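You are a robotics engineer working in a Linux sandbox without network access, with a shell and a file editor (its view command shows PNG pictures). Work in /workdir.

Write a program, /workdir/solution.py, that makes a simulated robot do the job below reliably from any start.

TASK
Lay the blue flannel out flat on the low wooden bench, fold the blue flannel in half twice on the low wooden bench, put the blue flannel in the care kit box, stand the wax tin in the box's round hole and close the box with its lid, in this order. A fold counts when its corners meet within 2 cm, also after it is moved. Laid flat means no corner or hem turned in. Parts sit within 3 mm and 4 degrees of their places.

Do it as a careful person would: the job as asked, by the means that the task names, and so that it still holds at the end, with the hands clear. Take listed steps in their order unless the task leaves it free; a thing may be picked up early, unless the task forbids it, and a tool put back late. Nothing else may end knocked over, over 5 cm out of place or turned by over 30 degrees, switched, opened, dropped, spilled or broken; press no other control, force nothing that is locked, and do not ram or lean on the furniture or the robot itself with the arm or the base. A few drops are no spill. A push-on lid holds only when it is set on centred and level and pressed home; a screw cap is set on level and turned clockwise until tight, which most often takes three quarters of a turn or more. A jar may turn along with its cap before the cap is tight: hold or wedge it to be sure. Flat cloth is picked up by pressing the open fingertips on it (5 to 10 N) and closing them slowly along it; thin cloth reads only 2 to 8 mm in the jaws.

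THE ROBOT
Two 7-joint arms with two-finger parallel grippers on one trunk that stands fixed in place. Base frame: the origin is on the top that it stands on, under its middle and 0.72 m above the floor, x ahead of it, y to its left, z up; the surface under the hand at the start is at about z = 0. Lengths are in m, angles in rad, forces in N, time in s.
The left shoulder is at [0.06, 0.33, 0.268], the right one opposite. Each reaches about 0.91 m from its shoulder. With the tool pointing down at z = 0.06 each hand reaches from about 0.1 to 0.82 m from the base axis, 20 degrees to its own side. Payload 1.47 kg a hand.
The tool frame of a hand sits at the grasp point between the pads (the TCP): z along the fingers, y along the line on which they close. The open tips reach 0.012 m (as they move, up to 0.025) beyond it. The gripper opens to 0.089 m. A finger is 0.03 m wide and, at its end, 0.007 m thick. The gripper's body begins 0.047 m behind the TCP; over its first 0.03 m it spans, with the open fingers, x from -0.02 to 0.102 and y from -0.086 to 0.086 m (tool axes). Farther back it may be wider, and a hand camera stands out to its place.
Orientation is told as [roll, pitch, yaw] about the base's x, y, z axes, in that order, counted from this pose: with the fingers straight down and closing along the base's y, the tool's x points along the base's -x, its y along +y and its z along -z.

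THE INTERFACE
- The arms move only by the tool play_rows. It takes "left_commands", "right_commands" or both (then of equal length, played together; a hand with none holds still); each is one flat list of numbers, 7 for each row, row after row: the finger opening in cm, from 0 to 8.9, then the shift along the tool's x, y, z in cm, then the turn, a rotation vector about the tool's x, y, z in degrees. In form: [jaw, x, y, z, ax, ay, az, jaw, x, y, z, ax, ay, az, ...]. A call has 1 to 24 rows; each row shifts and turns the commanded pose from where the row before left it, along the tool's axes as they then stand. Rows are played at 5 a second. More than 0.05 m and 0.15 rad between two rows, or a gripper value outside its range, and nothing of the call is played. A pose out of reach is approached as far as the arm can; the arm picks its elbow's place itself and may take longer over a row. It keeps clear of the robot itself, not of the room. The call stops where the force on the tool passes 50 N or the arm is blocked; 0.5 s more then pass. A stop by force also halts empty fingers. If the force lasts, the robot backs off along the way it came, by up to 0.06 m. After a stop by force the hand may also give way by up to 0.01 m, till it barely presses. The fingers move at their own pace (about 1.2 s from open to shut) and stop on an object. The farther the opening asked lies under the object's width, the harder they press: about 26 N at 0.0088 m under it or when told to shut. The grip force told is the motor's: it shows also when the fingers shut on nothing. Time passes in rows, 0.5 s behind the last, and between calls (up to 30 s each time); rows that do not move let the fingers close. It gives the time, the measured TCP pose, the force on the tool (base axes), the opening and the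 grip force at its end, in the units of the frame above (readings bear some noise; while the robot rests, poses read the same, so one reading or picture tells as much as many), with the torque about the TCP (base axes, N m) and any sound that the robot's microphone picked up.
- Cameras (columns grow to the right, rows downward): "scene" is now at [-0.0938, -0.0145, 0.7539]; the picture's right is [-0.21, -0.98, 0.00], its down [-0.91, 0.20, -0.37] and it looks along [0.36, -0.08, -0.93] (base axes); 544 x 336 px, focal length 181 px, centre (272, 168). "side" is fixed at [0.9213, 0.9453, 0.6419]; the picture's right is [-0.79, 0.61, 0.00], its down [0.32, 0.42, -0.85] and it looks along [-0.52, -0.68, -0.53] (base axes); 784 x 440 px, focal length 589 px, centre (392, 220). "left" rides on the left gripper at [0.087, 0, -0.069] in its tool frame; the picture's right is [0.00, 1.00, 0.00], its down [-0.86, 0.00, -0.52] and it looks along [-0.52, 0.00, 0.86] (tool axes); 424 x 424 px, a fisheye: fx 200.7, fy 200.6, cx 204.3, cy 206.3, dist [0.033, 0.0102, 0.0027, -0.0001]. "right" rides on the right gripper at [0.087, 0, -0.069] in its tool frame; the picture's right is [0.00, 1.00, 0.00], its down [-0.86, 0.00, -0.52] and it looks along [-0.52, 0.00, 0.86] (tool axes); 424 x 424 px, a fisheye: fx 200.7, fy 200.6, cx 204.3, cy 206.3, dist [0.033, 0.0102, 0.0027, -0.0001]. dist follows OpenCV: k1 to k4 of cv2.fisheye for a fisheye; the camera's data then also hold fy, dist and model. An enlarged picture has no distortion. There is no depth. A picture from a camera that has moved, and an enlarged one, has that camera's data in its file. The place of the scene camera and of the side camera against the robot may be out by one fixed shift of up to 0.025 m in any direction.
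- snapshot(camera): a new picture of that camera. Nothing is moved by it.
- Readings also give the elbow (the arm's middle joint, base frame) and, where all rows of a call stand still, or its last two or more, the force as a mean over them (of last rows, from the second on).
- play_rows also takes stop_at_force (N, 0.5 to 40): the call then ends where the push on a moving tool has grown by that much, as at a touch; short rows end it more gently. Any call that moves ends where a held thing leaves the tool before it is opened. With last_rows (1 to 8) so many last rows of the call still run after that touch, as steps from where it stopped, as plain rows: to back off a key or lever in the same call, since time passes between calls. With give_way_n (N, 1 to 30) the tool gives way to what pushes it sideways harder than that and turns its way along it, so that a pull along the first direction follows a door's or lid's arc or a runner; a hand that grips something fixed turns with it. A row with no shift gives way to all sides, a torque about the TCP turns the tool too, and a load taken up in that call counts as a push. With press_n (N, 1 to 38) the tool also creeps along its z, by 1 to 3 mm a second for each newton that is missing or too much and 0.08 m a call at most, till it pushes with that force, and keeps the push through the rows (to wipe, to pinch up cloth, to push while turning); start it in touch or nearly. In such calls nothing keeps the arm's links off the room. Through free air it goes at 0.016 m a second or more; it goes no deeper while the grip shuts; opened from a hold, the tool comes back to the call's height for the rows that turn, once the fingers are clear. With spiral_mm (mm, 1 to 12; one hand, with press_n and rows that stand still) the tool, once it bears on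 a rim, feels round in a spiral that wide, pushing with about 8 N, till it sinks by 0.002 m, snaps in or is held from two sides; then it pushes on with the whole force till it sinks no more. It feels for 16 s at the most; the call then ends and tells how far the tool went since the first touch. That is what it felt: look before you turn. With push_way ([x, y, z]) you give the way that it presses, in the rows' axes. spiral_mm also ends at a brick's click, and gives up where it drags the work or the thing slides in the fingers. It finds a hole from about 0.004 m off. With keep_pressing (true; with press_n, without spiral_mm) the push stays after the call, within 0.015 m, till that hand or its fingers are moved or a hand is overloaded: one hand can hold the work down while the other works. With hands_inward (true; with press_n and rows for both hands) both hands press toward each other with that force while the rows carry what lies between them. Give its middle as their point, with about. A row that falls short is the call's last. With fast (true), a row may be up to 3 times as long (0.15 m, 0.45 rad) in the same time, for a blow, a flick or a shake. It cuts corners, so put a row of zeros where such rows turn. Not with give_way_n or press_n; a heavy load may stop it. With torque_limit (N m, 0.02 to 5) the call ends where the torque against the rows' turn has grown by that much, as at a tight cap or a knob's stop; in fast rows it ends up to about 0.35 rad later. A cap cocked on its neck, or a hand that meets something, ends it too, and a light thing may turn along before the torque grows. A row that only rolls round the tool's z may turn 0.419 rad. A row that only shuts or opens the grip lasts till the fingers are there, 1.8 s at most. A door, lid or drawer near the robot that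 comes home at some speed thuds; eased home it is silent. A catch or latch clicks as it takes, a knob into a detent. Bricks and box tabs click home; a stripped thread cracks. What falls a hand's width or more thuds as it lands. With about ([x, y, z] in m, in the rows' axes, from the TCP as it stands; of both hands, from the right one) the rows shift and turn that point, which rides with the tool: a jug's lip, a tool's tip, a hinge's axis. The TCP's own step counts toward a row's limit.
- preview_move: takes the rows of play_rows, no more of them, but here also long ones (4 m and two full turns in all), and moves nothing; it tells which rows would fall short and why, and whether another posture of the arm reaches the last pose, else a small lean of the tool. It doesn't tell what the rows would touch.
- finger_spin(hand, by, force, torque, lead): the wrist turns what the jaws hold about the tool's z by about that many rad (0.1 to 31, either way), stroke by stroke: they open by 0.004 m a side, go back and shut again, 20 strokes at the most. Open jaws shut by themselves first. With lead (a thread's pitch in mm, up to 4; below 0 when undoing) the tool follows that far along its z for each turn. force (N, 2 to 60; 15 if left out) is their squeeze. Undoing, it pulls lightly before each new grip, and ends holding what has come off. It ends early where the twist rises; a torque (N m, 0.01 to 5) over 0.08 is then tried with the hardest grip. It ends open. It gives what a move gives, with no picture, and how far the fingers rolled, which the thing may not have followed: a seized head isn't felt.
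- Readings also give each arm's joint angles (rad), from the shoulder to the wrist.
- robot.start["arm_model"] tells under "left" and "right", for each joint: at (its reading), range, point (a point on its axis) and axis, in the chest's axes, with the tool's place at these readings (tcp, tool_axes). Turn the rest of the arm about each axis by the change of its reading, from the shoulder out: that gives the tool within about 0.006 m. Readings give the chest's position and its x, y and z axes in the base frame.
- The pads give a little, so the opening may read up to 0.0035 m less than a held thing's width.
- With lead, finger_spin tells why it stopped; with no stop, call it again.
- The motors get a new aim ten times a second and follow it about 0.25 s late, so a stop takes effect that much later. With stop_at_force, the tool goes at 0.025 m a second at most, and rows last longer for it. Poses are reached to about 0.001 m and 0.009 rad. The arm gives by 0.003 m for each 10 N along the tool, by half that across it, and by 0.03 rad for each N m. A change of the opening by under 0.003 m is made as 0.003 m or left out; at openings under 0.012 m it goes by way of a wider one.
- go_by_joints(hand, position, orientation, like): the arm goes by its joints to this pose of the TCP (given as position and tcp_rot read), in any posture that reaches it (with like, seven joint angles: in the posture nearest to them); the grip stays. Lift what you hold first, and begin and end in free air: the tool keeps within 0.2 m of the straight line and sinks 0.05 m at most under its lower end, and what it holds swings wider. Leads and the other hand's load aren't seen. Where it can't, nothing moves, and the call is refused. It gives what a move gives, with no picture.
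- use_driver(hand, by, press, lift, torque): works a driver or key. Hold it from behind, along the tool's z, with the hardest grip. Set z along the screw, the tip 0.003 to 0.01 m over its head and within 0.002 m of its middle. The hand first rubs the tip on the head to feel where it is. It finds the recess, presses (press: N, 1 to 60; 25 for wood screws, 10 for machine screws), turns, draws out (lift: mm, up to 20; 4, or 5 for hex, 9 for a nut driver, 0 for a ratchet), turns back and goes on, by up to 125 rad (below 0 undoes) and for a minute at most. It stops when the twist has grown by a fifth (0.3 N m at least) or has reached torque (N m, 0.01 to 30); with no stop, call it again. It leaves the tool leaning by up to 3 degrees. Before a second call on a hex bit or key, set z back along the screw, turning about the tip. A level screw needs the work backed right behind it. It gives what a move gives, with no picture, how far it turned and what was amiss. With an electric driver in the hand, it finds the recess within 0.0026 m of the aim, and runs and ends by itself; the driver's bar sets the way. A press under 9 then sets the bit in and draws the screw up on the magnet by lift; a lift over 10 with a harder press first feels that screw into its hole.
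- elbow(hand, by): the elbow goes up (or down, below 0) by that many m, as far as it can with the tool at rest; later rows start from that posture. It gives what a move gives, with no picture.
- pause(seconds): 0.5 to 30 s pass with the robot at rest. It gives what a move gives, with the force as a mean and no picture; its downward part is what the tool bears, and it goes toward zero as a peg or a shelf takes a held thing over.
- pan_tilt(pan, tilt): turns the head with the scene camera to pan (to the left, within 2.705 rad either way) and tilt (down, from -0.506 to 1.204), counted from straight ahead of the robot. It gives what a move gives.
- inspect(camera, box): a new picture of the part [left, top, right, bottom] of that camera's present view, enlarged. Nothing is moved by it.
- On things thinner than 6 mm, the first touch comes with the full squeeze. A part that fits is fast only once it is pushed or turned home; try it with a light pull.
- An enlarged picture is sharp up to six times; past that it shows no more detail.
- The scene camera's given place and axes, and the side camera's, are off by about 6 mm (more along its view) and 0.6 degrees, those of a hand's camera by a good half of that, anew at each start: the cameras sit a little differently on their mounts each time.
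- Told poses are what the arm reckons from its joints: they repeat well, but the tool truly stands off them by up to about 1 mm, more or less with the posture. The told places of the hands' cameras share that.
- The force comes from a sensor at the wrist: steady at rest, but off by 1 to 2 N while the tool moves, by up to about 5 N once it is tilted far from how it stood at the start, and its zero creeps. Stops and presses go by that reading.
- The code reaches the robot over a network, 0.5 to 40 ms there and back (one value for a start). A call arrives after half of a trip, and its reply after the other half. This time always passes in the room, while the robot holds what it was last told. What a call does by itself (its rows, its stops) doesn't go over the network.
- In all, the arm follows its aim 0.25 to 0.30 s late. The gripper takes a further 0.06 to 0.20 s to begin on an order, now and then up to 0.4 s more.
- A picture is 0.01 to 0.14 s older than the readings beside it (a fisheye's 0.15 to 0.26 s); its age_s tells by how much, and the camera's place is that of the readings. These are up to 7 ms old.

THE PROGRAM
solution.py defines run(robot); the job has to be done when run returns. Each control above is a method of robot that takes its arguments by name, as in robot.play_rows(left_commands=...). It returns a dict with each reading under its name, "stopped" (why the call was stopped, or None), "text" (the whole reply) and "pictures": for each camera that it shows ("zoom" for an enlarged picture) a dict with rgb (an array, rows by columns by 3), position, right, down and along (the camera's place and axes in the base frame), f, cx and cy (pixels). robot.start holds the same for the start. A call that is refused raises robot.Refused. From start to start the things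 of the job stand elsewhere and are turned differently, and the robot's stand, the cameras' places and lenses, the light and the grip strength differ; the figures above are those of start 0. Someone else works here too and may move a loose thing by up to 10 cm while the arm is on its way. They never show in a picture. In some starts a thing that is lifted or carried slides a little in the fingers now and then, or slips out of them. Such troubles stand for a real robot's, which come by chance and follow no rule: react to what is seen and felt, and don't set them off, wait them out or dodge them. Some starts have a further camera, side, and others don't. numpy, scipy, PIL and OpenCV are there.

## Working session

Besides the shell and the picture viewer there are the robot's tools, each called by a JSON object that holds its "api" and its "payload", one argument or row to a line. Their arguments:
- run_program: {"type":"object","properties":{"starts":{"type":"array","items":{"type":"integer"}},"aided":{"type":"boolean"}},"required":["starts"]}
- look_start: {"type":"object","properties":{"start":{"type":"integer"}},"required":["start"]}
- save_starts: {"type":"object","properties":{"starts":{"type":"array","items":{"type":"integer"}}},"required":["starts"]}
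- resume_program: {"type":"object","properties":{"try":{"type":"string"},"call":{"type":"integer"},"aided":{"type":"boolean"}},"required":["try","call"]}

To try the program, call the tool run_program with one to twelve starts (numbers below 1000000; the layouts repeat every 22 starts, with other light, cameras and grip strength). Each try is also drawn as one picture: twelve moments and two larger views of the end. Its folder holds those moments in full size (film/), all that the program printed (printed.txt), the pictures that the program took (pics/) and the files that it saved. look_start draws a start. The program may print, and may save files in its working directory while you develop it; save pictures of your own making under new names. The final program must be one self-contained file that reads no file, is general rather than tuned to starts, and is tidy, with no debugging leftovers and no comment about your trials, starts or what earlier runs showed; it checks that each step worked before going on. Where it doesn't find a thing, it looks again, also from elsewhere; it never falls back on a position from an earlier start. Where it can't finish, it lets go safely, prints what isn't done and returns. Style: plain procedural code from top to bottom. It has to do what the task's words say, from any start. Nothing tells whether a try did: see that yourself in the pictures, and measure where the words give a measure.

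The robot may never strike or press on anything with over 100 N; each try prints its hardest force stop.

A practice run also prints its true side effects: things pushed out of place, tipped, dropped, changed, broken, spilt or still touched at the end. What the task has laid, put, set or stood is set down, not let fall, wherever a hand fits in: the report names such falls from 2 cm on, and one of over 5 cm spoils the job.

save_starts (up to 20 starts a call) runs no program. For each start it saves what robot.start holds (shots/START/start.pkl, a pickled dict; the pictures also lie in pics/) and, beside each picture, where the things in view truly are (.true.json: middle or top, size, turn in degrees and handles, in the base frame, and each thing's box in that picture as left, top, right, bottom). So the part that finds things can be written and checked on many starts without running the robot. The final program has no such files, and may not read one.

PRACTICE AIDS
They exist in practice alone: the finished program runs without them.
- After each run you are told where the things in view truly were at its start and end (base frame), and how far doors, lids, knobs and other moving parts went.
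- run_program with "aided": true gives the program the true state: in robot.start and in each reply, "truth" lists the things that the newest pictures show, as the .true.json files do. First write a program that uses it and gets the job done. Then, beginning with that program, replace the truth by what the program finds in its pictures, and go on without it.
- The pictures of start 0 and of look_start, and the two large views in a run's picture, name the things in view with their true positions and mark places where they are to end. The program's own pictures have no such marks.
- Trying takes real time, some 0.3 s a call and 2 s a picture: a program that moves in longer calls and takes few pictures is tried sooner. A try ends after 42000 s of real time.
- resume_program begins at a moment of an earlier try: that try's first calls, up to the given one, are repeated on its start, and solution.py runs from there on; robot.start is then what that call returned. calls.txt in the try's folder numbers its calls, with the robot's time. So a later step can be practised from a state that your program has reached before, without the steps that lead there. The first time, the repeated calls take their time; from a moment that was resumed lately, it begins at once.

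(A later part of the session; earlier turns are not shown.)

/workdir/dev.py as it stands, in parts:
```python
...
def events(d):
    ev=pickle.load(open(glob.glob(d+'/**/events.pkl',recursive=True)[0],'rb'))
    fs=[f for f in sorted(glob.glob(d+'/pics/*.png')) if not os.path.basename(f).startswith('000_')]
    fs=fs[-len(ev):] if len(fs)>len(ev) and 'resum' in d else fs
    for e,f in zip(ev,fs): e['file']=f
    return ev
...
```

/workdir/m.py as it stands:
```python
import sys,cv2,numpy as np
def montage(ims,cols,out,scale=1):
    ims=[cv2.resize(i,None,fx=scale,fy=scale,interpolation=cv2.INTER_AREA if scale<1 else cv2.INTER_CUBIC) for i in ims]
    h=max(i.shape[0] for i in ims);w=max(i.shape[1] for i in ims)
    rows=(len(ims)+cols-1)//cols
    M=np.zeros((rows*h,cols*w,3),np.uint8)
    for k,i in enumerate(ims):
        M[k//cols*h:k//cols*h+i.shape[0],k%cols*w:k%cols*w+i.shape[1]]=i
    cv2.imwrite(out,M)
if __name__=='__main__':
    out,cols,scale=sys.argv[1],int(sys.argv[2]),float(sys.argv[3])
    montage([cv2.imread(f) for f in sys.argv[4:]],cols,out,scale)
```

```bash
cd /workdir && cat src/rigid.py src/rigidact.py; cat build.py mock.py
```

```text
# ---------------------------------------------------------------- seeing the box, the lid and the tin
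# A place is [x, y, yaw, z, tilt about its x, tilt about its y]. The box's own y points to the end with the round hole.

BOX = np.array([0.212, 0.282])   # the lid has the same outline
RIM, WALL, INSERT, FLOOR = 0.044, 0.006, 0.010, 0.005
HOLE = np.array([0.0, 0.104, INSERT - RIM])
LID_TOP, LIP = 0.010, 0.006
TIN_RADIUS, TIN_TOP, HOLE_RADIUS = 0.026, 0.031, 0.027
YELLOW, BLUISH = np.array([-1.0, 2.0, -1.0]), np.array([-1.0, 0.0, 1.0])
MAPLE = YELLOW + [0, 0.25, 0]
BENCH = np.zeros(3)              # the logarithm of the bench's colour


def learn_bench(pics):
    colours = []
    for pic in pics:
        image, valid, _ = top_view(pic, pic["position"], 0.25, 0.0, 0.005)
        colours.append(np.log(image[valid] + 3))
    colours = np.vstack(colours)
    level = colours.mean(1, keepdims=True)
    BENCH[:] = np.median(colours - level, 0) + np.median(level)


def mosaic(pics, centre, half, z, cell):
    """The colours of a plane against the bench's, each cell from the picture that sees it most steeply."""
    best, colour = 0.0, 0.0
    for pic in pics:
        image, valid, points = top_view(pic, centre, half, z, cell)
        steep = valid / np.linalg.norm(points - pic["position"], axis=-1)
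        colour = np.where((steep > best)[..., None], np.log(cv2.GaussianBlur(image, (0, 0), 0.7) + 3) - BENCH, colour)
        best = np.maximum(best, steep)
    return colour.astype(np.float32), points


def ramp(value, low, high):
    return np.clip((value - low) / (high - low), 0, 1).astype(np.float32)


def mean_over(grid, patch):
    return cv2.filter2D(grid.astype(np.float32), -1, (patch / patch.sum()).astype(np.float32), borderType=cv2.BORDER_CONSTANT)


def patch_axes(half, cell, yaw):
    steps = np.arange(-round(half / cell), round(half / cell) + 1) * cell
    xy = np.stack(np.meshgrid(steps, steps, indexing="ij"), -1)
    return xy @ heading(yaw), xy @ left_of(heading(yaw))


def stands_out(value, u, v, out, band):
    """By how much the value inside an outline passes the one outside it, on nearly all sides. out: the distance from the outline."""
    sector = np.floor(np.arctan2(v, u) / (np.pi / 4)) % 8
    steps = np.sort([mean_over(value, (sector == k) & (out > -band) & (out < 0)) - mean_over(value, (sector == k) & (out > 0) & (out < band))
                     for k in range(8)], 0)
    return np.maximum(np.minimum(steps[:7].mean(0), 2 * steps[2]), 0)


def best_of(scores, points, yaws, z, least):
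    k, i, j = np.unravel_index(np.argmax(scores), np.shape(scores))
    log("rough", points[i, j], scores[k][i, j])
    return np.r_[points[i, j, :2], yaws[k], z, 0, 0] if scores[k][i, j] > least else None


def rough_lid(pics, centre, half, z=LID_TOP):
    """A maple rectangle with a brass knob in its middle."""
    colour, points = mosaic(pics, centre, half, z, 0.005)
    brass = ramp(colour @ YELLOW, 0.35, 0.6) * ramp(colour[..., 0], -0.9, -0.5)
    knob = cv2.dilate(cv2.blur(brass, (2, 2)), np.ones((11, 11)))
    yaws, scores = np.radians(np.arange(0, 180, 5)), []
    for yaw in yaws:
        u, v = patch_axes(0.21, 0.005, yaw)
        out = np.maximum(np.abs(u) - BOX[0] / 2, np.abs(v) - BOX[1] / 2)
        scores.append(stands_out(np.clip(colour @ MAPLE, -0.3, 0.5), u, v, out, 0.02) * (0.3 + 0.7 * knob))
    return best_of(scores, points, yaws, z, 0.08)


def rough_box(pics, centre, half):
    """A square of green felt, or of flannel, with a strip of maple along one side."""
    colour, points = mosaic(pics, centre, half, 0.015, 0.005)
    lining = ramp(colour[..., 1] - colour[..., 0], 0.17, 0.27)
    wood = ramp(colour @ MAPLE, 0.0, 0.2) * (1 - lining)
    yaws, scores = np.radians(np.arange(0, 360, 5)), []
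    for yaw in yaws:
        u, v = patch_axes(0.21, 0.005, yaw)
        out = np.maximum(np.abs(u), np.abs(v + 0.035)) - 0.1
        square = mean_over(lining, out < 0) - mean_over(lining, (out > 0) & (out < 0.025))
        scores.append(np.maximum(square, 0) * np.sqrt(mean_over(wood, (np.abs(u) < 0.1) & (np.abs(v - 0.1) < 0.035)).clip(0, 1)))
    return best_of(scores, points, yaws, RIM, 0.3)


def rough_tin(pics, centre, half, z=TIN_TOP):
    """A disc of bare metal, which is less brown than the wood around it."""
    colour, points = mosaic(pics, centre, half, z, 0.002)
    u, v = patch_axes(0.04, 0.002, 0)
    return best_of([stands_out(np.clip(colour @ BLUISH, -0.4, 0.4), u, v, np.hypot(u, v) - TIN_RADIUS, 0.01)], points, [0], z, 0.09)


def placed(place, local):
    """Points given in a thing's own axes, in the base frame."""
    turn = Rot.from_euler("z", place[2]) * Rot.from_rotvec([place[4], place[5], 0])
    return np.asarray(local, float) @ turn.as_matrix().T + place[[0, 1, 3]]


def rectangle_edges(size):
    """Points along the sides of a rectangle, and their outward normals."""
    points, normals = [], []
    for normal in ([1, 0], [0, 1], [-1, 0], [0, -1]):
        way = left_of(np.array(normal))
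        reach = np.abs(way) @ size / 2 - 0.012
        for along in np.linspace(-reach, reach, 22):
            points.append([*(normal * size / 2 + along * way), 0])
            normals.append([*normal, 0])
    return np.array(points), np.array(normals, float)


def circle_edges(radius):
    normals = np.c_[heading(np.linspace(0, 2 * np.pi, 40, endpoint=False)).T, np.zeros(40)]
    return radius * normals, normals


def find_steps(pic, points, normals, reach, tint):
    """For each point, the pixel nearby along its normal where the tint falls most sharply."""
    along = np.arange(-reach - 0.004, reach + 0.004, 0.0004)
    across = np.cross(normals, [0, 0, 1])[:, None, None] * np.linspace(-0.002, 0.002, 3)[:, None]
    uv = project(pic, points[:, None, None] + normals[:, None, None] * along[:, None, None] + across)
    colours = np.stack([map_coordinates(pic["rgb"][..., c].astype(float), [uv[..., 1], uv[..., 0]], order=1).mean(2) for c in range(3)], -1)
    step = -gaussian_filter1d(np.log(colours + 3) @ tint, min(1.5 + 300 * reach, 4.0), axis=1, order=1)
    top = step[:, 10:-10].argmax(1) + 10
    offsets = [along[k] + 0.0004 * np.clip(peak_offset(*row[k - 1:k + 2]), -1, 1) for row, k in zip(step, top)]
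    seen = clear_view(pic, uv[:, [10, -10], 1]).all(1)
    return project(pic, points + normals * np.array(offsets)[:, None]), seen, step.max(1) > 0.003


def fit_edges(pics, place, edges, tint, free, reaches):
    """Moves a place till the thing's edges lie where the pictures show them. edges gives their points and normals, in the
    thing's axes, for a camera's eye in those axes. Returns the place and the share of the edges in view that agree."""
    place = np.array(place, float)
    for reach in reaches:
        local, normals, eyes, ways, in_view = [], [], [], [], 0
        for pic in pics:
            origin, eye = placed(place, [0, 0, 0]), frame(pic)[0]
            axes = placed(place, np.eye(3)) - origin
            points, outward = edges(axes @ (eye - origin))
            pixels, seen, clear = find_steps(pic, placed(place, points), outward @ axes, reach, tint)
            use, in_view = seen & clear, in_view + seen.sum()
            local, normals = local + list(points[use]), normals + list(outward[use])
            eyes, ways = eyes + [eye] * use.sum(), ways + list(rays(pic, pixels[use])[1])
        if len(local) < 15:
            return place, 0.0

        def misfit(change):
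            trial = place + change @ np.eye(6)[free]
            axes = placed(trial, np.eye(3)) - placed(trial, [0, 0, 0])
            gap, way = (np.array(eyes) - placed(trial, local)) @ axes.T, np.array(ways) @ axes.T
            return ((gap - way * gap[:, 2:] / way[:, 2:]) * normals).sum(1) * 1000

        change = np.zeros(len(free))
        for scale in (400 * reach, 150 * reach + 0.3):
            change = least_squares(misfit, change, loss="cauchy", f_scale=scale, x_scale=0.01).x
        off = misfit(change)
        place += change @ np.eye(6)[free]
    log("fit", place, len(off), in_view, "bias", np.median(off).round(2), "scatter", np.median(np.abs(off)).round(2))
    return place, (np.abs(off) < 2).sum() / in_view


def hollow(edges, eye, depth):
    """The edges of a hollow where its floor meets the walls that the eye sees, and along the top of the others."""
    points, normals = edges
    points[:, 2] -= depth * (((eye - points) * normals).sum(1) < 0)
    return points, normals


def box_edges(eye):
    """The dark walls against the floor inside and against the bench outside, with the normals pointing into the walls."""
    inner, outer = rectangle_edges(BOX - 2 * WALL), rectangle_edges(BOX)
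    inner = hollow(inner, eye, RIM - np.where(inner[0][:, 1] > 0.068, INSERT, FLOOR))
    outer = hollow((outer[0], -outer[1]), eye, RIM)
    return np.vstack([inner[0], outer[0]]), np.vstack([inner[1], outer[1]])


def fit_box(pics, place):
    return fit_edges(pics, place, box_edges, YELLOW, [0, 1, 2], (0.016, 0.007, 0.003))


def fit_lid(pics, place, free=(0, 1, 2)):
    return fit_edges(pics, place, lambda eye: rectangle_edges(BOX), MAPLE, list(free), (0.016, 0.007, 0.002))


def fit_tin(pics, place, free=(0, 1)):
    return fit_edges(pics, place, lambda eye: circle_edges(TIN_RADIUS), BLUISH, list(free), (0.005, 0.002))


def fit_hole(pics, place, free=(0, 1)):
    return fit_edges(pics, place, lambda eye: hollow(circle_edges(HOLE_RADIUS), eye, INSERT - FLOOR), -MAPLE, list(free), (0.005, 0.002))

# ---------------------------------------------------------------- handling the tin and the lid

def grasp(grip, least, most):
    """Comes down on a thing, shuts the left hand on it and checks its width."""
    must(move({"left": changed(grip, z=grip[2] + 0.028)}))
    must(move({"left": grip}, step=0.01, stop_at_force=8))
    move({"left": changed(grip, jaw=0)}, rest=2)
    show("grasped", "left")
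    if not least < width("left") < most:
        raise Trouble("the fingers missed")


def seat(goal, spiral, tag):
    """Lowers what the left hand holds to the goal, and feels for the way in if it meets an edge."""
    must(move({"left": changed(goal, z=goal[2] + 0.012)}, step=0.02, rest=1))
    move({"left": changed(goal, z=goal[2] - 0.004)}, step=0.002, stop_at_force=4)
    show(tag + " touch %.4f" % (measured("left")[2] - goal[2]), "left")
    STAT.append("%s touch%.1f" % (tag, 1000 * (measured("left")[2] - goal[2])))
    if measured("left")[2] > goal[2] + 0.002:
        play({"left": [measured("left")] * 3}, press_n=8, spiral_mm=spiral)
        log(ROBOT["text"].split("\n")[-3:])
        show(tag + " spiral", "left")
        STAT.append("spiral%.1f" % (1000 * (measured("left")[2] - goal[2])))


def release(opening):
    p = changed(measured("left"), jaw=opening)
    move({"left": p}, rest=2)
    move({"left": leaned("left", changed(p, z=p[2] + 0.07, toward=(0, 0)))}, step=0.02)


def ring(place, radius):
    return placed(place, circle_edges(radius)[0])


def see_hole(pic):
    centre = placed(AT["box"], HOLE)
    hole = np.r_[centre[:2], 0, centre[2], 0, 0]
    TAG[0] = "hole"
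    hole, share = fit_hole([enlarged(pic, ring(hole, 0.042))], hole)
    log("hole", hole, share, "from box", centre)
    return hole


def stand_tin():
    toward_mast = angle_of(-AT["tin"][:2])
    yaw = best_turn("left", pose(AT["tin"], 0.1, toward_mast, OPEN), 2 * np.pi)[3]
    pic = locate("tin", yaw, ahead=0.08)
    TAG[0] = "tin close"
    AT["tin"], share = fit_tin([enlarged(pic, ring(AT["tin"], 0.045))], AT["tin"])
    check("tin", AT["tin"], share)
    grip = pose(AT["tin"], 0.013, yaw, 0.078)
    must(move({"left": changed(grip, z=0.07)}))
    grasp(grip, 0.046, 0.056)
    must(move({"left": changed(measured("left"), z=0.15)}, step=0.03))
    TAG[0] = "tin held"
    picture("left")
    yaw = best_turn("left", pose(AT["box"], 0.1, AT["box"][2] + np.pi / 2, 0), 2 * np.pi)[3]
    locate("box", yaw)
    hole = see_hole(look_down(placed(AT["box"], HOLE), 0.2, yaw, ahead=0.0))
    goal = pose(hole, grip[2] + FLOOR, yaw, 0)
    must(move({"left": changed(goal, z=0.09)}, rest=2))
    TAG[0] = "tin over"
    picture("left")
    seat(goal, 5, "tin")
    release(0.07)
    pic = look_down(hole, 0.2, yaw, ahead=0.0)
    TAG[0] = "tin stood"
    tin, share = fit_tin([enlarged(pic, ring(hole, 0.045))], np.r_[hole[:2], 0, TIN_TOP + FLOOR, 0, 0])
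    check("tin", tin, share)
    STAT.append("tin off %.1f" % (1000 * np.linalg.norm(tin[:2] - hole[:2])))


def lid_turns():
    """The hand's yaws at the lid and at the box, with the lid's short side along the hand's x."""
    options = []
    for k, m in product(range(-4, 3), range(-4, 3)):
        path = [pose(AT["lid"], 0.1, AT["lid"][2] + k * np.pi, 0), pose(AT["box"], 0.1, AT["box"][2] + m * np.pi, 0)]
        options.append((10 * min(wrist_room("left", path), 0.9) - abs(path[1][3] - path[0][3]), path[0][3], path[1][3]))
    return max(options)[1:]


def close_box():
    locate("box", lid_turns()[1])
    locate("lid", lid_turns()[0])
    yaw, end_yaw = lid_turns()
    grip = pose(AT["lid"], LID_TOP + 0.005, yaw, 0.06)
    travel({"left": changed(grip, z=0.11)}, rest=2)
    TAG[0] = "lid close"
    lid, share = fit_lid([picture("left")], AT["lid"])
    check("lid", lid, share)
    grip = changed(grip, xy=lid)
    grasp(grip, 0.012, 0.028)
    rest = lid[3]
    away = unit(lid[:2] - SHOULDER["right"]) * 0.04
    must(move({"left": [changed(grip, z=0.06, jaw=0), changed(grip, xy=lid[:2] + away, z=0.13, jaw=0)]}, step=0.02))
    over = leaned("left", pose(AT["box"], 0.13, end_yaw, 0))
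    must(move({"left": changed(over, xy=over[:2] + 0.17 * heading(end_yaw), z=0.28, toward=(0, 0))}, step=0.03, turn=0.1, rest=2) if V["strip"] else None)
    if V["strip"]:
        TAG[0] = "strip"
        picture("left")
    must(move({"left": changed(over, z=0.1, toward=(0, 0))}, step=0.03, turn=0.1, rest=2))
    hand = measured("left")
    TAG[0] = "lid held"
    held, share = fit_lid([picture("left")], np.r_[hand[:2], lid[2] + hand[3] - yaw, hand[2] - grip[2] + rest, 0, 0])
    log("held", held, share, "hand", hand)
    check("lid", held, share)
    held_axes = (placed(held, np.eye(3)) - placed(held, [0, 0, 0])).T
    turn = Rot.from_euler("z", held[2] + wrap(AT["box"][2] - held[2], np.pi)).as_matrix() @ held_axes.T
    tip = np.r_[AT["box"][:2], RIM + LID_TOP - LIP] + turn @ (hand[:3] - placed(held, [0, 0, 0]))
    goal = pose_of(tip, turn @ tool_axes(hand), hand[3], 0)
    log("goal", goal)
    seat(goal, 5, "lid")
    release(0.05)
    pic = look_down(AT["box"], 0.33, end_yaw)
    TAG[0] = "lid on"
    lid, share = fit_lid([pic], np.r_[AT["box"][:3], RIM + LID_TOP - LIP, 0, 0], range(6))
    check("lid", lid, share)
    STAT.append("lid off %.1f z%.1f" % (1000 * np.linalg.norm(lid[:2] - AT["box"][:2]), 1000 * lid[3]))
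import sys,pickle,ast
main=sys.argv[1]; starts=[int(a) for a in sys.argv[2:]]
import os
parts=['head','devlog','vis','clothvis','motion','rigid','plan','find','clothact','rigidact',main]
s='\n'.join(open(f'/workdir/src/{p}.py').read() for p in parts)
s=s.replace('XORDER',str([pickle.load(open(f'/workdir/shots/{i}/start.pkl','rb'))['left_position'] for i in starts]))
ast.parse(s); open('/workdir/solution.py','w').write(s)
"""Kinematic stand-in for the robot with a crude renderer: lets all code paths run and checks row limits."""
import sys,pickle,numpy as np,glob,json,os,cv2
from scipy.spatial.transform import Rotation as Rot
R0=np.diag([-1.,1,-1])
rng=np.random.default_rng(0)
TEX=1+0.12*cv2.GaussianBlur(rng.normal(size=(1600,1600)),(0,0),2)*5
def H(a): return np.array([np.cos(a),np.sin(a)])
def rect(c,yaw,a,b): u,v=H(yaw)*a/2,H(yaw+np.pi/2)*b/2; return np.array([u+v,v-u,-u-v,u-v])+c[:2]
class Mock:
    class Refused(Exception): pass
    def __init__(s,i):
        s.start=pickle.load(open(f'/workdir/shots/{i}/start.pkl','rb')); th={}
        for f in glob.glob(f'/workdir/shots/{i}/pics/*.true.json'):
            for t in json.load(open(f))['things']: th[t['name']]=t
        s.r={k:v for k,v in s.start.items() if k!='pictures'}
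        s.box=np.r_[np.array(th['care kit box inside']['top'][:2])+[-.0248,.0248],np.pi/4,0]
        s.lid=np.r_[th['maple box lid']['centre'][:2],np.radians(th['maple box lid']['yaw']),0]; s.tin=np.r_[th['red wax tin']['centre'][:2],0,0]
        oc=np.array(th['blue flannel']['own_corners'])[:,:2]; d=oc[2]-oc[3]; n=np.array([d[1],-d[0]])/np.linalg.norm(d)*0.13
        s.cloth=np.array([oc[3]+n,oc[2]+n,oc[2],oc[3]]); s.own=None; s.held=None; s.cam=s.start['pictures']['left']; s.tell(); s.start['truth']=s.r['truth']; s.start['pictures']={}
    def tell(s):
        oc=np.c_[s.cloth if s.own is None else s.own,[0]*4]
        s.r['truth']=[dict(name='blue flannel',own_corners=oc.tolist(),centre=[*s.cloth.mean(0),0],top_z=.01,lies_open=.99)]+[dict(name=n,centre=[*p[:2],p[3]],yaw=np.degrees(p[2]),tilt=0) for n,p in(('care kit box',s.box),('maple box lid',s.lid),('red wax tin',s.tin))]
    def pose(s,h): return np.array(s.r[h+'_position']),Rot.from_euler('xyz',s.r[h+'_tcp_rot']).as_matrix()@R0
    def play_rows(s,fast=False,**k):
        s.r['stopped']=None
        for h in('left','right'):
            if h+'_commands' not in k: continue
            rows=np.array(k[h+'_commands']).reshape(-1,7); assert len(rows)<=24
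            p,R=s.pose(h); q=list(s.r[h+'_joint angles']); sh=np.array([.06,.33 if h=='left' else -.33]); q[2]=0
            for r in rows:
                m=3 if fast else 1
                assert np.linalg.norm(r[1:4])<=5*m and np.radians(np.linalg.norm(r[4:]))<=.15*m and 0<=r[0]<=8.9,r
                a0=np.arctan2(*(p[:2]-sh)[::-1]); dp=R@r[1:4]/100; p=p+dp;R=R@Rot.from_rotvec(r[4:],degrees=True).as_matrix()
                q[6]+=(-np.radians(r[6])-(np.arctan2(*(p[:2]-sh)[::-1])-a0))*(1 if h=='left' else -1)
                w=p-0.0*R[:,2]-0.3*R[:,2]; d=np.linalg.norm([np.linalg.norm(w[:2]-sh)-0.076,w[2]-0.321])
                if d>0.655 or abs(q[6])>3.05: print('  !! out of range',h,p.round(3),round(d,3),round(q[6],2))
                if h=='left':
                    if s.held is not None: s.held+=[dp[0],dp[1],-np.radians(r[6]),dp[2]]
                    if r[0]>0.1: s.held=None
                    elif s.held is None:
                        for t in(s.tin,s.lid):
                            if np.linalg.norm(t[:2]-p[:2])<.01 and p[2]<t[3]+.05: s.held=t
            s.r[h+'_position']=list(p);s.r[h+'_tcp_rot']=list(Rot.from_matrix(R@R0).as_euler('xyz'));s.r[h+'_joint angles']=q
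            s.r[h+'_grip_width']=max(rows[-1,0]/100,.0025) if s.held is None or h=='right' else (.051 if s.held is s.tin else .02);s.r[h+'_grasp_force']=25
        s.r['clock']+=len(rows)*.2+.5
        return dict(s.r,pictures={})
    def go_by_joints(s,hand,**k): s.r[hand+'_joint angles']=list(s.r[hand+'_joint angles']); s.r[hand+'_joint angles'][2]=0; return dict(s.r,pictures={})
    def pause(s,seconds): return dict(s.r,pictures={})
    def camera(s,h):
        p,R=s.pose(h); al=np.array([-.52,0,.854]); return dict(s.cam,position=p+R@[.087,0,-.069],right=R[:,1],along=R@al,down=R@np.cross(al,[0,1,0]))
    def render(s,c):
        eye,d=s.g['rays'](c,np.stack(np.meshgrid(np.arange(424.),np.arange(424.)),-1),np.zeros(6)); d[...,2]=np.minimum(d[...,2],-1e-3)
        at=lambda z:(eye+d*((z-eye[2])/d[...,2:]))[...,:2]
        def loc(p,z): q=at(z+p[3])-p[:2]; return q@H(p[2]),q@H(p[2]+np.pi/2)
        ij=((at(0)+.5)*1000).astype(int)%1600; im=TEX[ij[...,0],ij[...,1]][...,None]*np.array([160,120,90.])
        u,v=loc(s.box,.005); ins=(abs(u)<.106)&(abs(v)<.141); im[ins]=(65,80,65); im[ins&(v>.065)]=(130,75,55)
        u,v=loc(s.box,.01); im[(abs(u)<.106)&(abs(v-.103)<.038)&(np.hypot(u,v-.104)>.027)]=(225,185,115)
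        q=at(.002); e=np.roll(s.cloth,-1,0)-s.cloth; cr=np.array([e[k,0]*(q[...,1]-s.cloth[k,1])-e[k,1]*(q[...,0]-s.cloth[k,0]) for k in range(4)])
        im[(cr>0).all(0)|(cr<0).all(0)]=(70,120,190)
        for z in np.linspace(0.005,.044,12):
            u,v=loc(s.box,z); o=np.maximum(abs(u)-.106,abs(v)-.141); im[(o<0)&(o>-.006)]=(130,75,55)
        u,v=loc(s.tin,.031); im[np.hypot(u,v)<.026]=(130,120,115)
        u,v=loc(s.lid,.01); im[(abs(u)<.106)&(abs(v)<.141)]=(225,185,115)
        u,v=loc(s.lid,.025); im[np.hypot(u,v)<.01]=(170,120,20)
        s.tell(); return dict(c,rgb=np.clip(cv2.GaussianBlur(im,(0,0),.7),0,255).astype(np.uint8))
    def snapshot(s,camera): p=s.render(s.camera(camera)); return dict(s.r,pictures={camera:p})
    def inspect(s,camera,box):
        assert min(box)>=0 and max(box)<=424,box
        c=s.camera(camera); _,d=s.g['rays'](c,np.array([[(box[0]+box[2])/2,(box[1]+box[3])/2]]),np.zeros(6)); al=d[0]; ri=np.cross(c['down'],al); ri/=np.linalg.norm(ri)
        p=s.render(dict(position=c['position'],along=al,right=ri,down=np.cross(al,ri),f=212/np.tan((box[2]-box[0])/400),cx=212,cy=212)); return dict(s.r,pictures={'zoom':p})
def hook(g,m):
    def after(name,f):
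        o=g[name]
        def w(*a,**k): r=o(*a,**k); f(r,*a); m.tell(); return r
        g[name]=w
    AT=g['AT']; ang=g['angle_of']
    def sp(r,tips,first,plan): m.cloth=rect(plan['centre'],ang(plan['along']),.295,.295)
    def fo(r,points,way,opening,middle,*a): m.cloth=rect(middle,ang(way),.148,.296 if len(points)==2 else .15)
    def bo(r,*a): m.cloth=rect(m.box[:2]+.035*H(-np.pi/4),m.box[2],.15,.15)
    def dr(r,*a): m.cloth=m.cloth+AT['flannel']-m.cloth.mean(0)
    after('spread',sp); after('fold',fo); after('into_box',bo); after('draw_out',dr)
if __name__=='__main__':
    for i in sys.argv[1:]:
        os.makedirs('/tmp/mock'+i,exist_ok=True);os.chdir('/tmp/mock'+i)
        if os.path.exists('log.txt'): os.remove('log.txt')
        g={};exec(compile(open('/workdir/solution.py').read(),'/workdir/solution.py','exec'),g);m=Mock(int(i));m.g=g;hook(g,m);g['run'](m);print(i,'clock',round(m.r['clock']))
```

```bash
cd /workdir && cat dev.py ov.py raw.py; ls runs; ls runs/008_start18 | head -30
```

```text
import glob,json,sys,pickle,os,time
from m import montage
for _f in ('head','vis','clothvis','motion','rigid','plan'):
    if os.path.exists(f'/workdir/src/{_f}.py'): exec(open(f'/workdir/src/{_f}.py').read())
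np.set_printoptions(precision=4,suppress=True,linewidth=170)
def log(*a): print(*a)
def loadpic(f,camera=None):
    p=json.load(open(f.replace('.png','.json')))
    for k in('position','right','down','along'):p[k]=np.array(p[k])
    p['rgb']=cv2.imread(f)[...,::-1].copy()
    p['camera']=camera or f.split('_')[-1][:-4]
    return p
def load(i):
    s=pickle.load(open(f'/workdir/shots/{i}/start.pkl','rb'));th={}
    for f in glob.glob(f'/workdir/shots/{i}/pics/*.true.json'):
        for t in json.load(open(f))['things']: th[t['name']]=t
    for k,p in s['pictures'].items(): p['camera']=k
    return s,th
def events(d):
    ev=pickle.load(open(glob.glob(d+'/**/events.pkl',recursive=True)[0],'rb'))
    fs=[f for f in sorted(glob.glob(d+'/pics/*.png')) if not os.path.basename(f).startswith('000_')]
    fs=fs[-len(ev):] if len(fs)>len(ev) and 'resum' in d else fs
    for e,f in zip(ev,fs): e['file']=f
    return ev
def evpic(e):
    MOUNT.update(e['mount']); return loadpic(e['file'],e['camera'])
def etruth(e,name):
    for t in e['truth'] or []:
        if t['name']==name: return t
def disp(im): return np.ascontiguousarray(np.clip(im,0,255).astype(np.uint8)[::-1,::-1,::-1])
def dpx(c,half,P,cell=0.001): return (int(round((c[1]+half-P[1])/cell-.5)),int(round((c[0]+half-P[0])/cell-.5)))
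def label(im,t):
    im=np.ascontiguousarray(im); cv2.putText(im,t,(3,16),0,.55,(0,0,0),3); cv2.putText(im,t,(3,16),0,.55,(255,255,255),1); return im
# views of tagged pictures: ov.py out tagregex cols height rundirs...   (overhead views are square, zooms cropped to 4:3)
import re
exec(open('/workdir/dev.py').read())
out,rx,cols,H=sys.argv[1:5]; ims=[]; H=int(H)
half=float(os.environ.get('HALF',0.24))
for d in sys.argv[5:]:
    for e in events(d):
        if not re.search(rx,e['tag']): continue
        p=evpic(e)
        if e['camera'] in('left','right') and p.get('model')=='fisheye':
            t=etruth(e,'blue flannel'); c=t['centre'] if t else on_plane(p,np.array([p['cx'],p['cy']-90.]),0)
            cell=2*half/H
            im,valid,_=top_view(p,c,half*4/3,0.002,cell); im=disp(im*1.15)
            if t:
                for k,q in enumerate(t['own_corners']): cv2.circle(im,dpx(c,half*4/3,q,cell),2,(0,0,255),-1); cv2.putText(im,str(k),dpx(c,half*4/3,q,cell),0,.5,(0,255,255),1)
            m=(im.shape[0]-H)//2; im=im[m:m+H]
        else:
            im=p['rgb'][...,::-1]; h,w=im.shape[:2]; m=max((w-h*4//3)//2,0); im=cv2.resize(im[:,m:w-m],(H*4//3,H),interpolation=cv2.INTER_AREA)
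        ims.append(label(im,d.split('start')[-1]+' '+e['tag']+' %.0f'%e['clock']))
montage(ims,int(cols),out,1)
# raw pictures: raw.py out tagregex cols height [maxper] rundirs...
import re
exec(open('/workdir/dev.py').read())
out,rx,cols,H,mx=sys.argv[1:6]; ims=[]; H=int(H)
for d in sys.argv[6:]:
    n=0
    for e in events(d):
        if re.search(rx,e['tag']) and n<int(mx):
            n+=1; im=cv2.imread(e['file']); h,w=im.shape[:2]; m=max((w-h)//2,0)
            ims.append(label(cv2.resize(im[:,m:w-m],(H,H),interpolation=cv2.INTER_AREA),d.split('start')[-1]+' '+e['tag']+' %.0f'%e['clock']))
montage(ims,int(cols),out,1)
003_start4
004_start1
004_start20
004_start6
004_start9
005_start2
006_start0
006_start1
006_start10
006_start11
006_start12
006_start13
006_start2
006_start3
006_start4
006_start5
006_start7
006_start8
007_start0
007_start1
007_start10
007_start11
007_start12
007_start13
007_start2
007_start3
007_start4
007_start5
007_start7
007_start8
008_start0
008_start14
008_start15
008_start16
008_start17
008_start18
008_start19
008_start20
008_start21
008_start6
008_start7
008_start9
calls.txt
events.pkl
film
film.png
log.txt
pics
printed.txt
solution.py
```

```bash
cd /workdir && sed -n 104,118p runs/008_start18/calls.txt | cut -c1-200; python3 - <<'E'
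exec(open('/workdir/dev.py').read())
ev=events('runs/008_start18')
for e in ev:
    if 150<e['clock']<260: print(e['tag'],e['clock'],e['camera'],e['file'].split('/')[-1])
e=[e for e in ev if e['tag']=='smooth'][0]
print(e['mount']); 
for t in e['truth']: print(t)
E
grep -E "check|work place" runs/008_start18/log.txt | cut -c1-200 | head
```

```text
104 178.4 s play_rows
105 180.8 s play_rows
106 181.9 s play_rows
107 185.7 s play_rows
108 186.8 s go_by_joints
109 189.0 s play_rows
110 189.0 s snapshot
111 191.9 s play_rows
112 193.7 s play_rows
113 195.9 s play_rows
114 203.8 s play_rows
115 204.9 s pause
116 206.0 s pause
117 209.6 s play_rows
118 209.6 s inspect
flat 160.6 left 116_left.png
smooth 189.0 left 133_left.png
f1 top 209.6 side 143_zoom.png
f1 landed 213.1 side 145_zoom.png
fold1 222.2 left 152_left.png
f2 top 240.9 side 161_zoom.png
f2 landed 244.5 side 163_zoom.png
box 249.7 left 168_left.png
fold2 251.9 left 170_left.png
{'left': array([ 0.0007, -0.    , -0.0018,  0.0017,  0.0031, -0.0021]), 'right': array([-0.0024, -0.002 , -0.0096, -0.0003,  0.004 , -0.002 ])}
{'name': 'blue flannel', 'centre': [0.429, 0.087, 0.001], 'corners': [[0.222, 0.102, 0.007], [0.413, -0.123, 0.001], [0.633, 0.071, 0.004], [0.443, 0.298, 0.001]], 'top_z': 0.007, 'own_corners': [[0.413, -0.123, 0.001], [0.633, 0.071, 0.004], [0.443, 0.298, 0.001], [0.222, 0.102, 0.007]], 'lies_open': 1.0}
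{'name': 'low wooden bench', 'top': [0.297, 0.17, 0.0], 'size': [1.18, 0.78], 'yaw': 45.0}
{'name': 'care kit box inside', 'top': [0.711, 0.23, 0.005], 'size': [0.2, 0.2], 'yaw': 45.0}
{'name': 'red wax tin', 'centre': [0.12, -0.018, 0.016], 'size': [0.052, 0.052, 0.032], 'yaw': 53.0, 'tilt': 0, 'foot_top_z': [0.0, 0.032]}
{'name': 'maple box lid', 'centre': [0.208, -0.213, 0.018], 'size': [0.212, 0.282, 0.036], 'yaw': -135.0, 'tilt': 0, 'foot_top_z': [0.0, 0.036]}
[  26.0   113] check box close share 1.00 err mm [0.7 2.2] deg 0.0 z 0.044 [0. 0.] true [0.686, 0.254, 0.022] 0
[  26.0   117] check lid close share 1.00 err mm [1.3 2.8] deg 0.0 z 0.01 [0. 0.] true [0.208, -0.213, 0.018] 0
[  26.0   118] check tin close share 1.00 err mm [589.1 143.4] deg -0.0 z 0.031 [0. 0.] true [0.12, -0.018, 0.016] 0
[  34.1   149] work place [0.36 0.13] 45.0 room 0.06672071685074153 arms 0.05025053678218244
[ 106.8  1056] work place [0.4  0.08] 45.0 room 0.07379178466260701 arms 0.05245427303957528
[ 249.7  2325] check box box share 0.84 err mm [-0. -0.] deg 0.1 z 0.044 [0. 0.] true [0.686, 0.254, 0.022] 0
[ 276.7  2534] check tin tin share 0.72 err mm [527.9 362.4] deg -0.0 z 0.031 [0. 0.] true [0.12, -0.018, 0.016] 0
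[ 278.5  2538] check tin tin share 0.68 err mm [527.1 379.3] deg -0.0 z 0.031 [0. 0.] true [0.12, -0.018, 0.016] 0
[ 278.5  2539] check tin tin close share 0.42 err mm [521.3 375. ] deg -0.0 z 0.031 [0. 0.] true [0.12, -0.018, 0.016] 0
[ 286.3  2571] check box box share 0.73 err mm [0.5 1.2] deg 0.0 z 0.044 [0. 0.] true [0.686, 0.254, 0.022] 0
```

```bash
cd /workdir && python3 raw.py /tmp/a.png "f1|f2" 4 380 4 runs/008_start18
```

```text
(no output)
```

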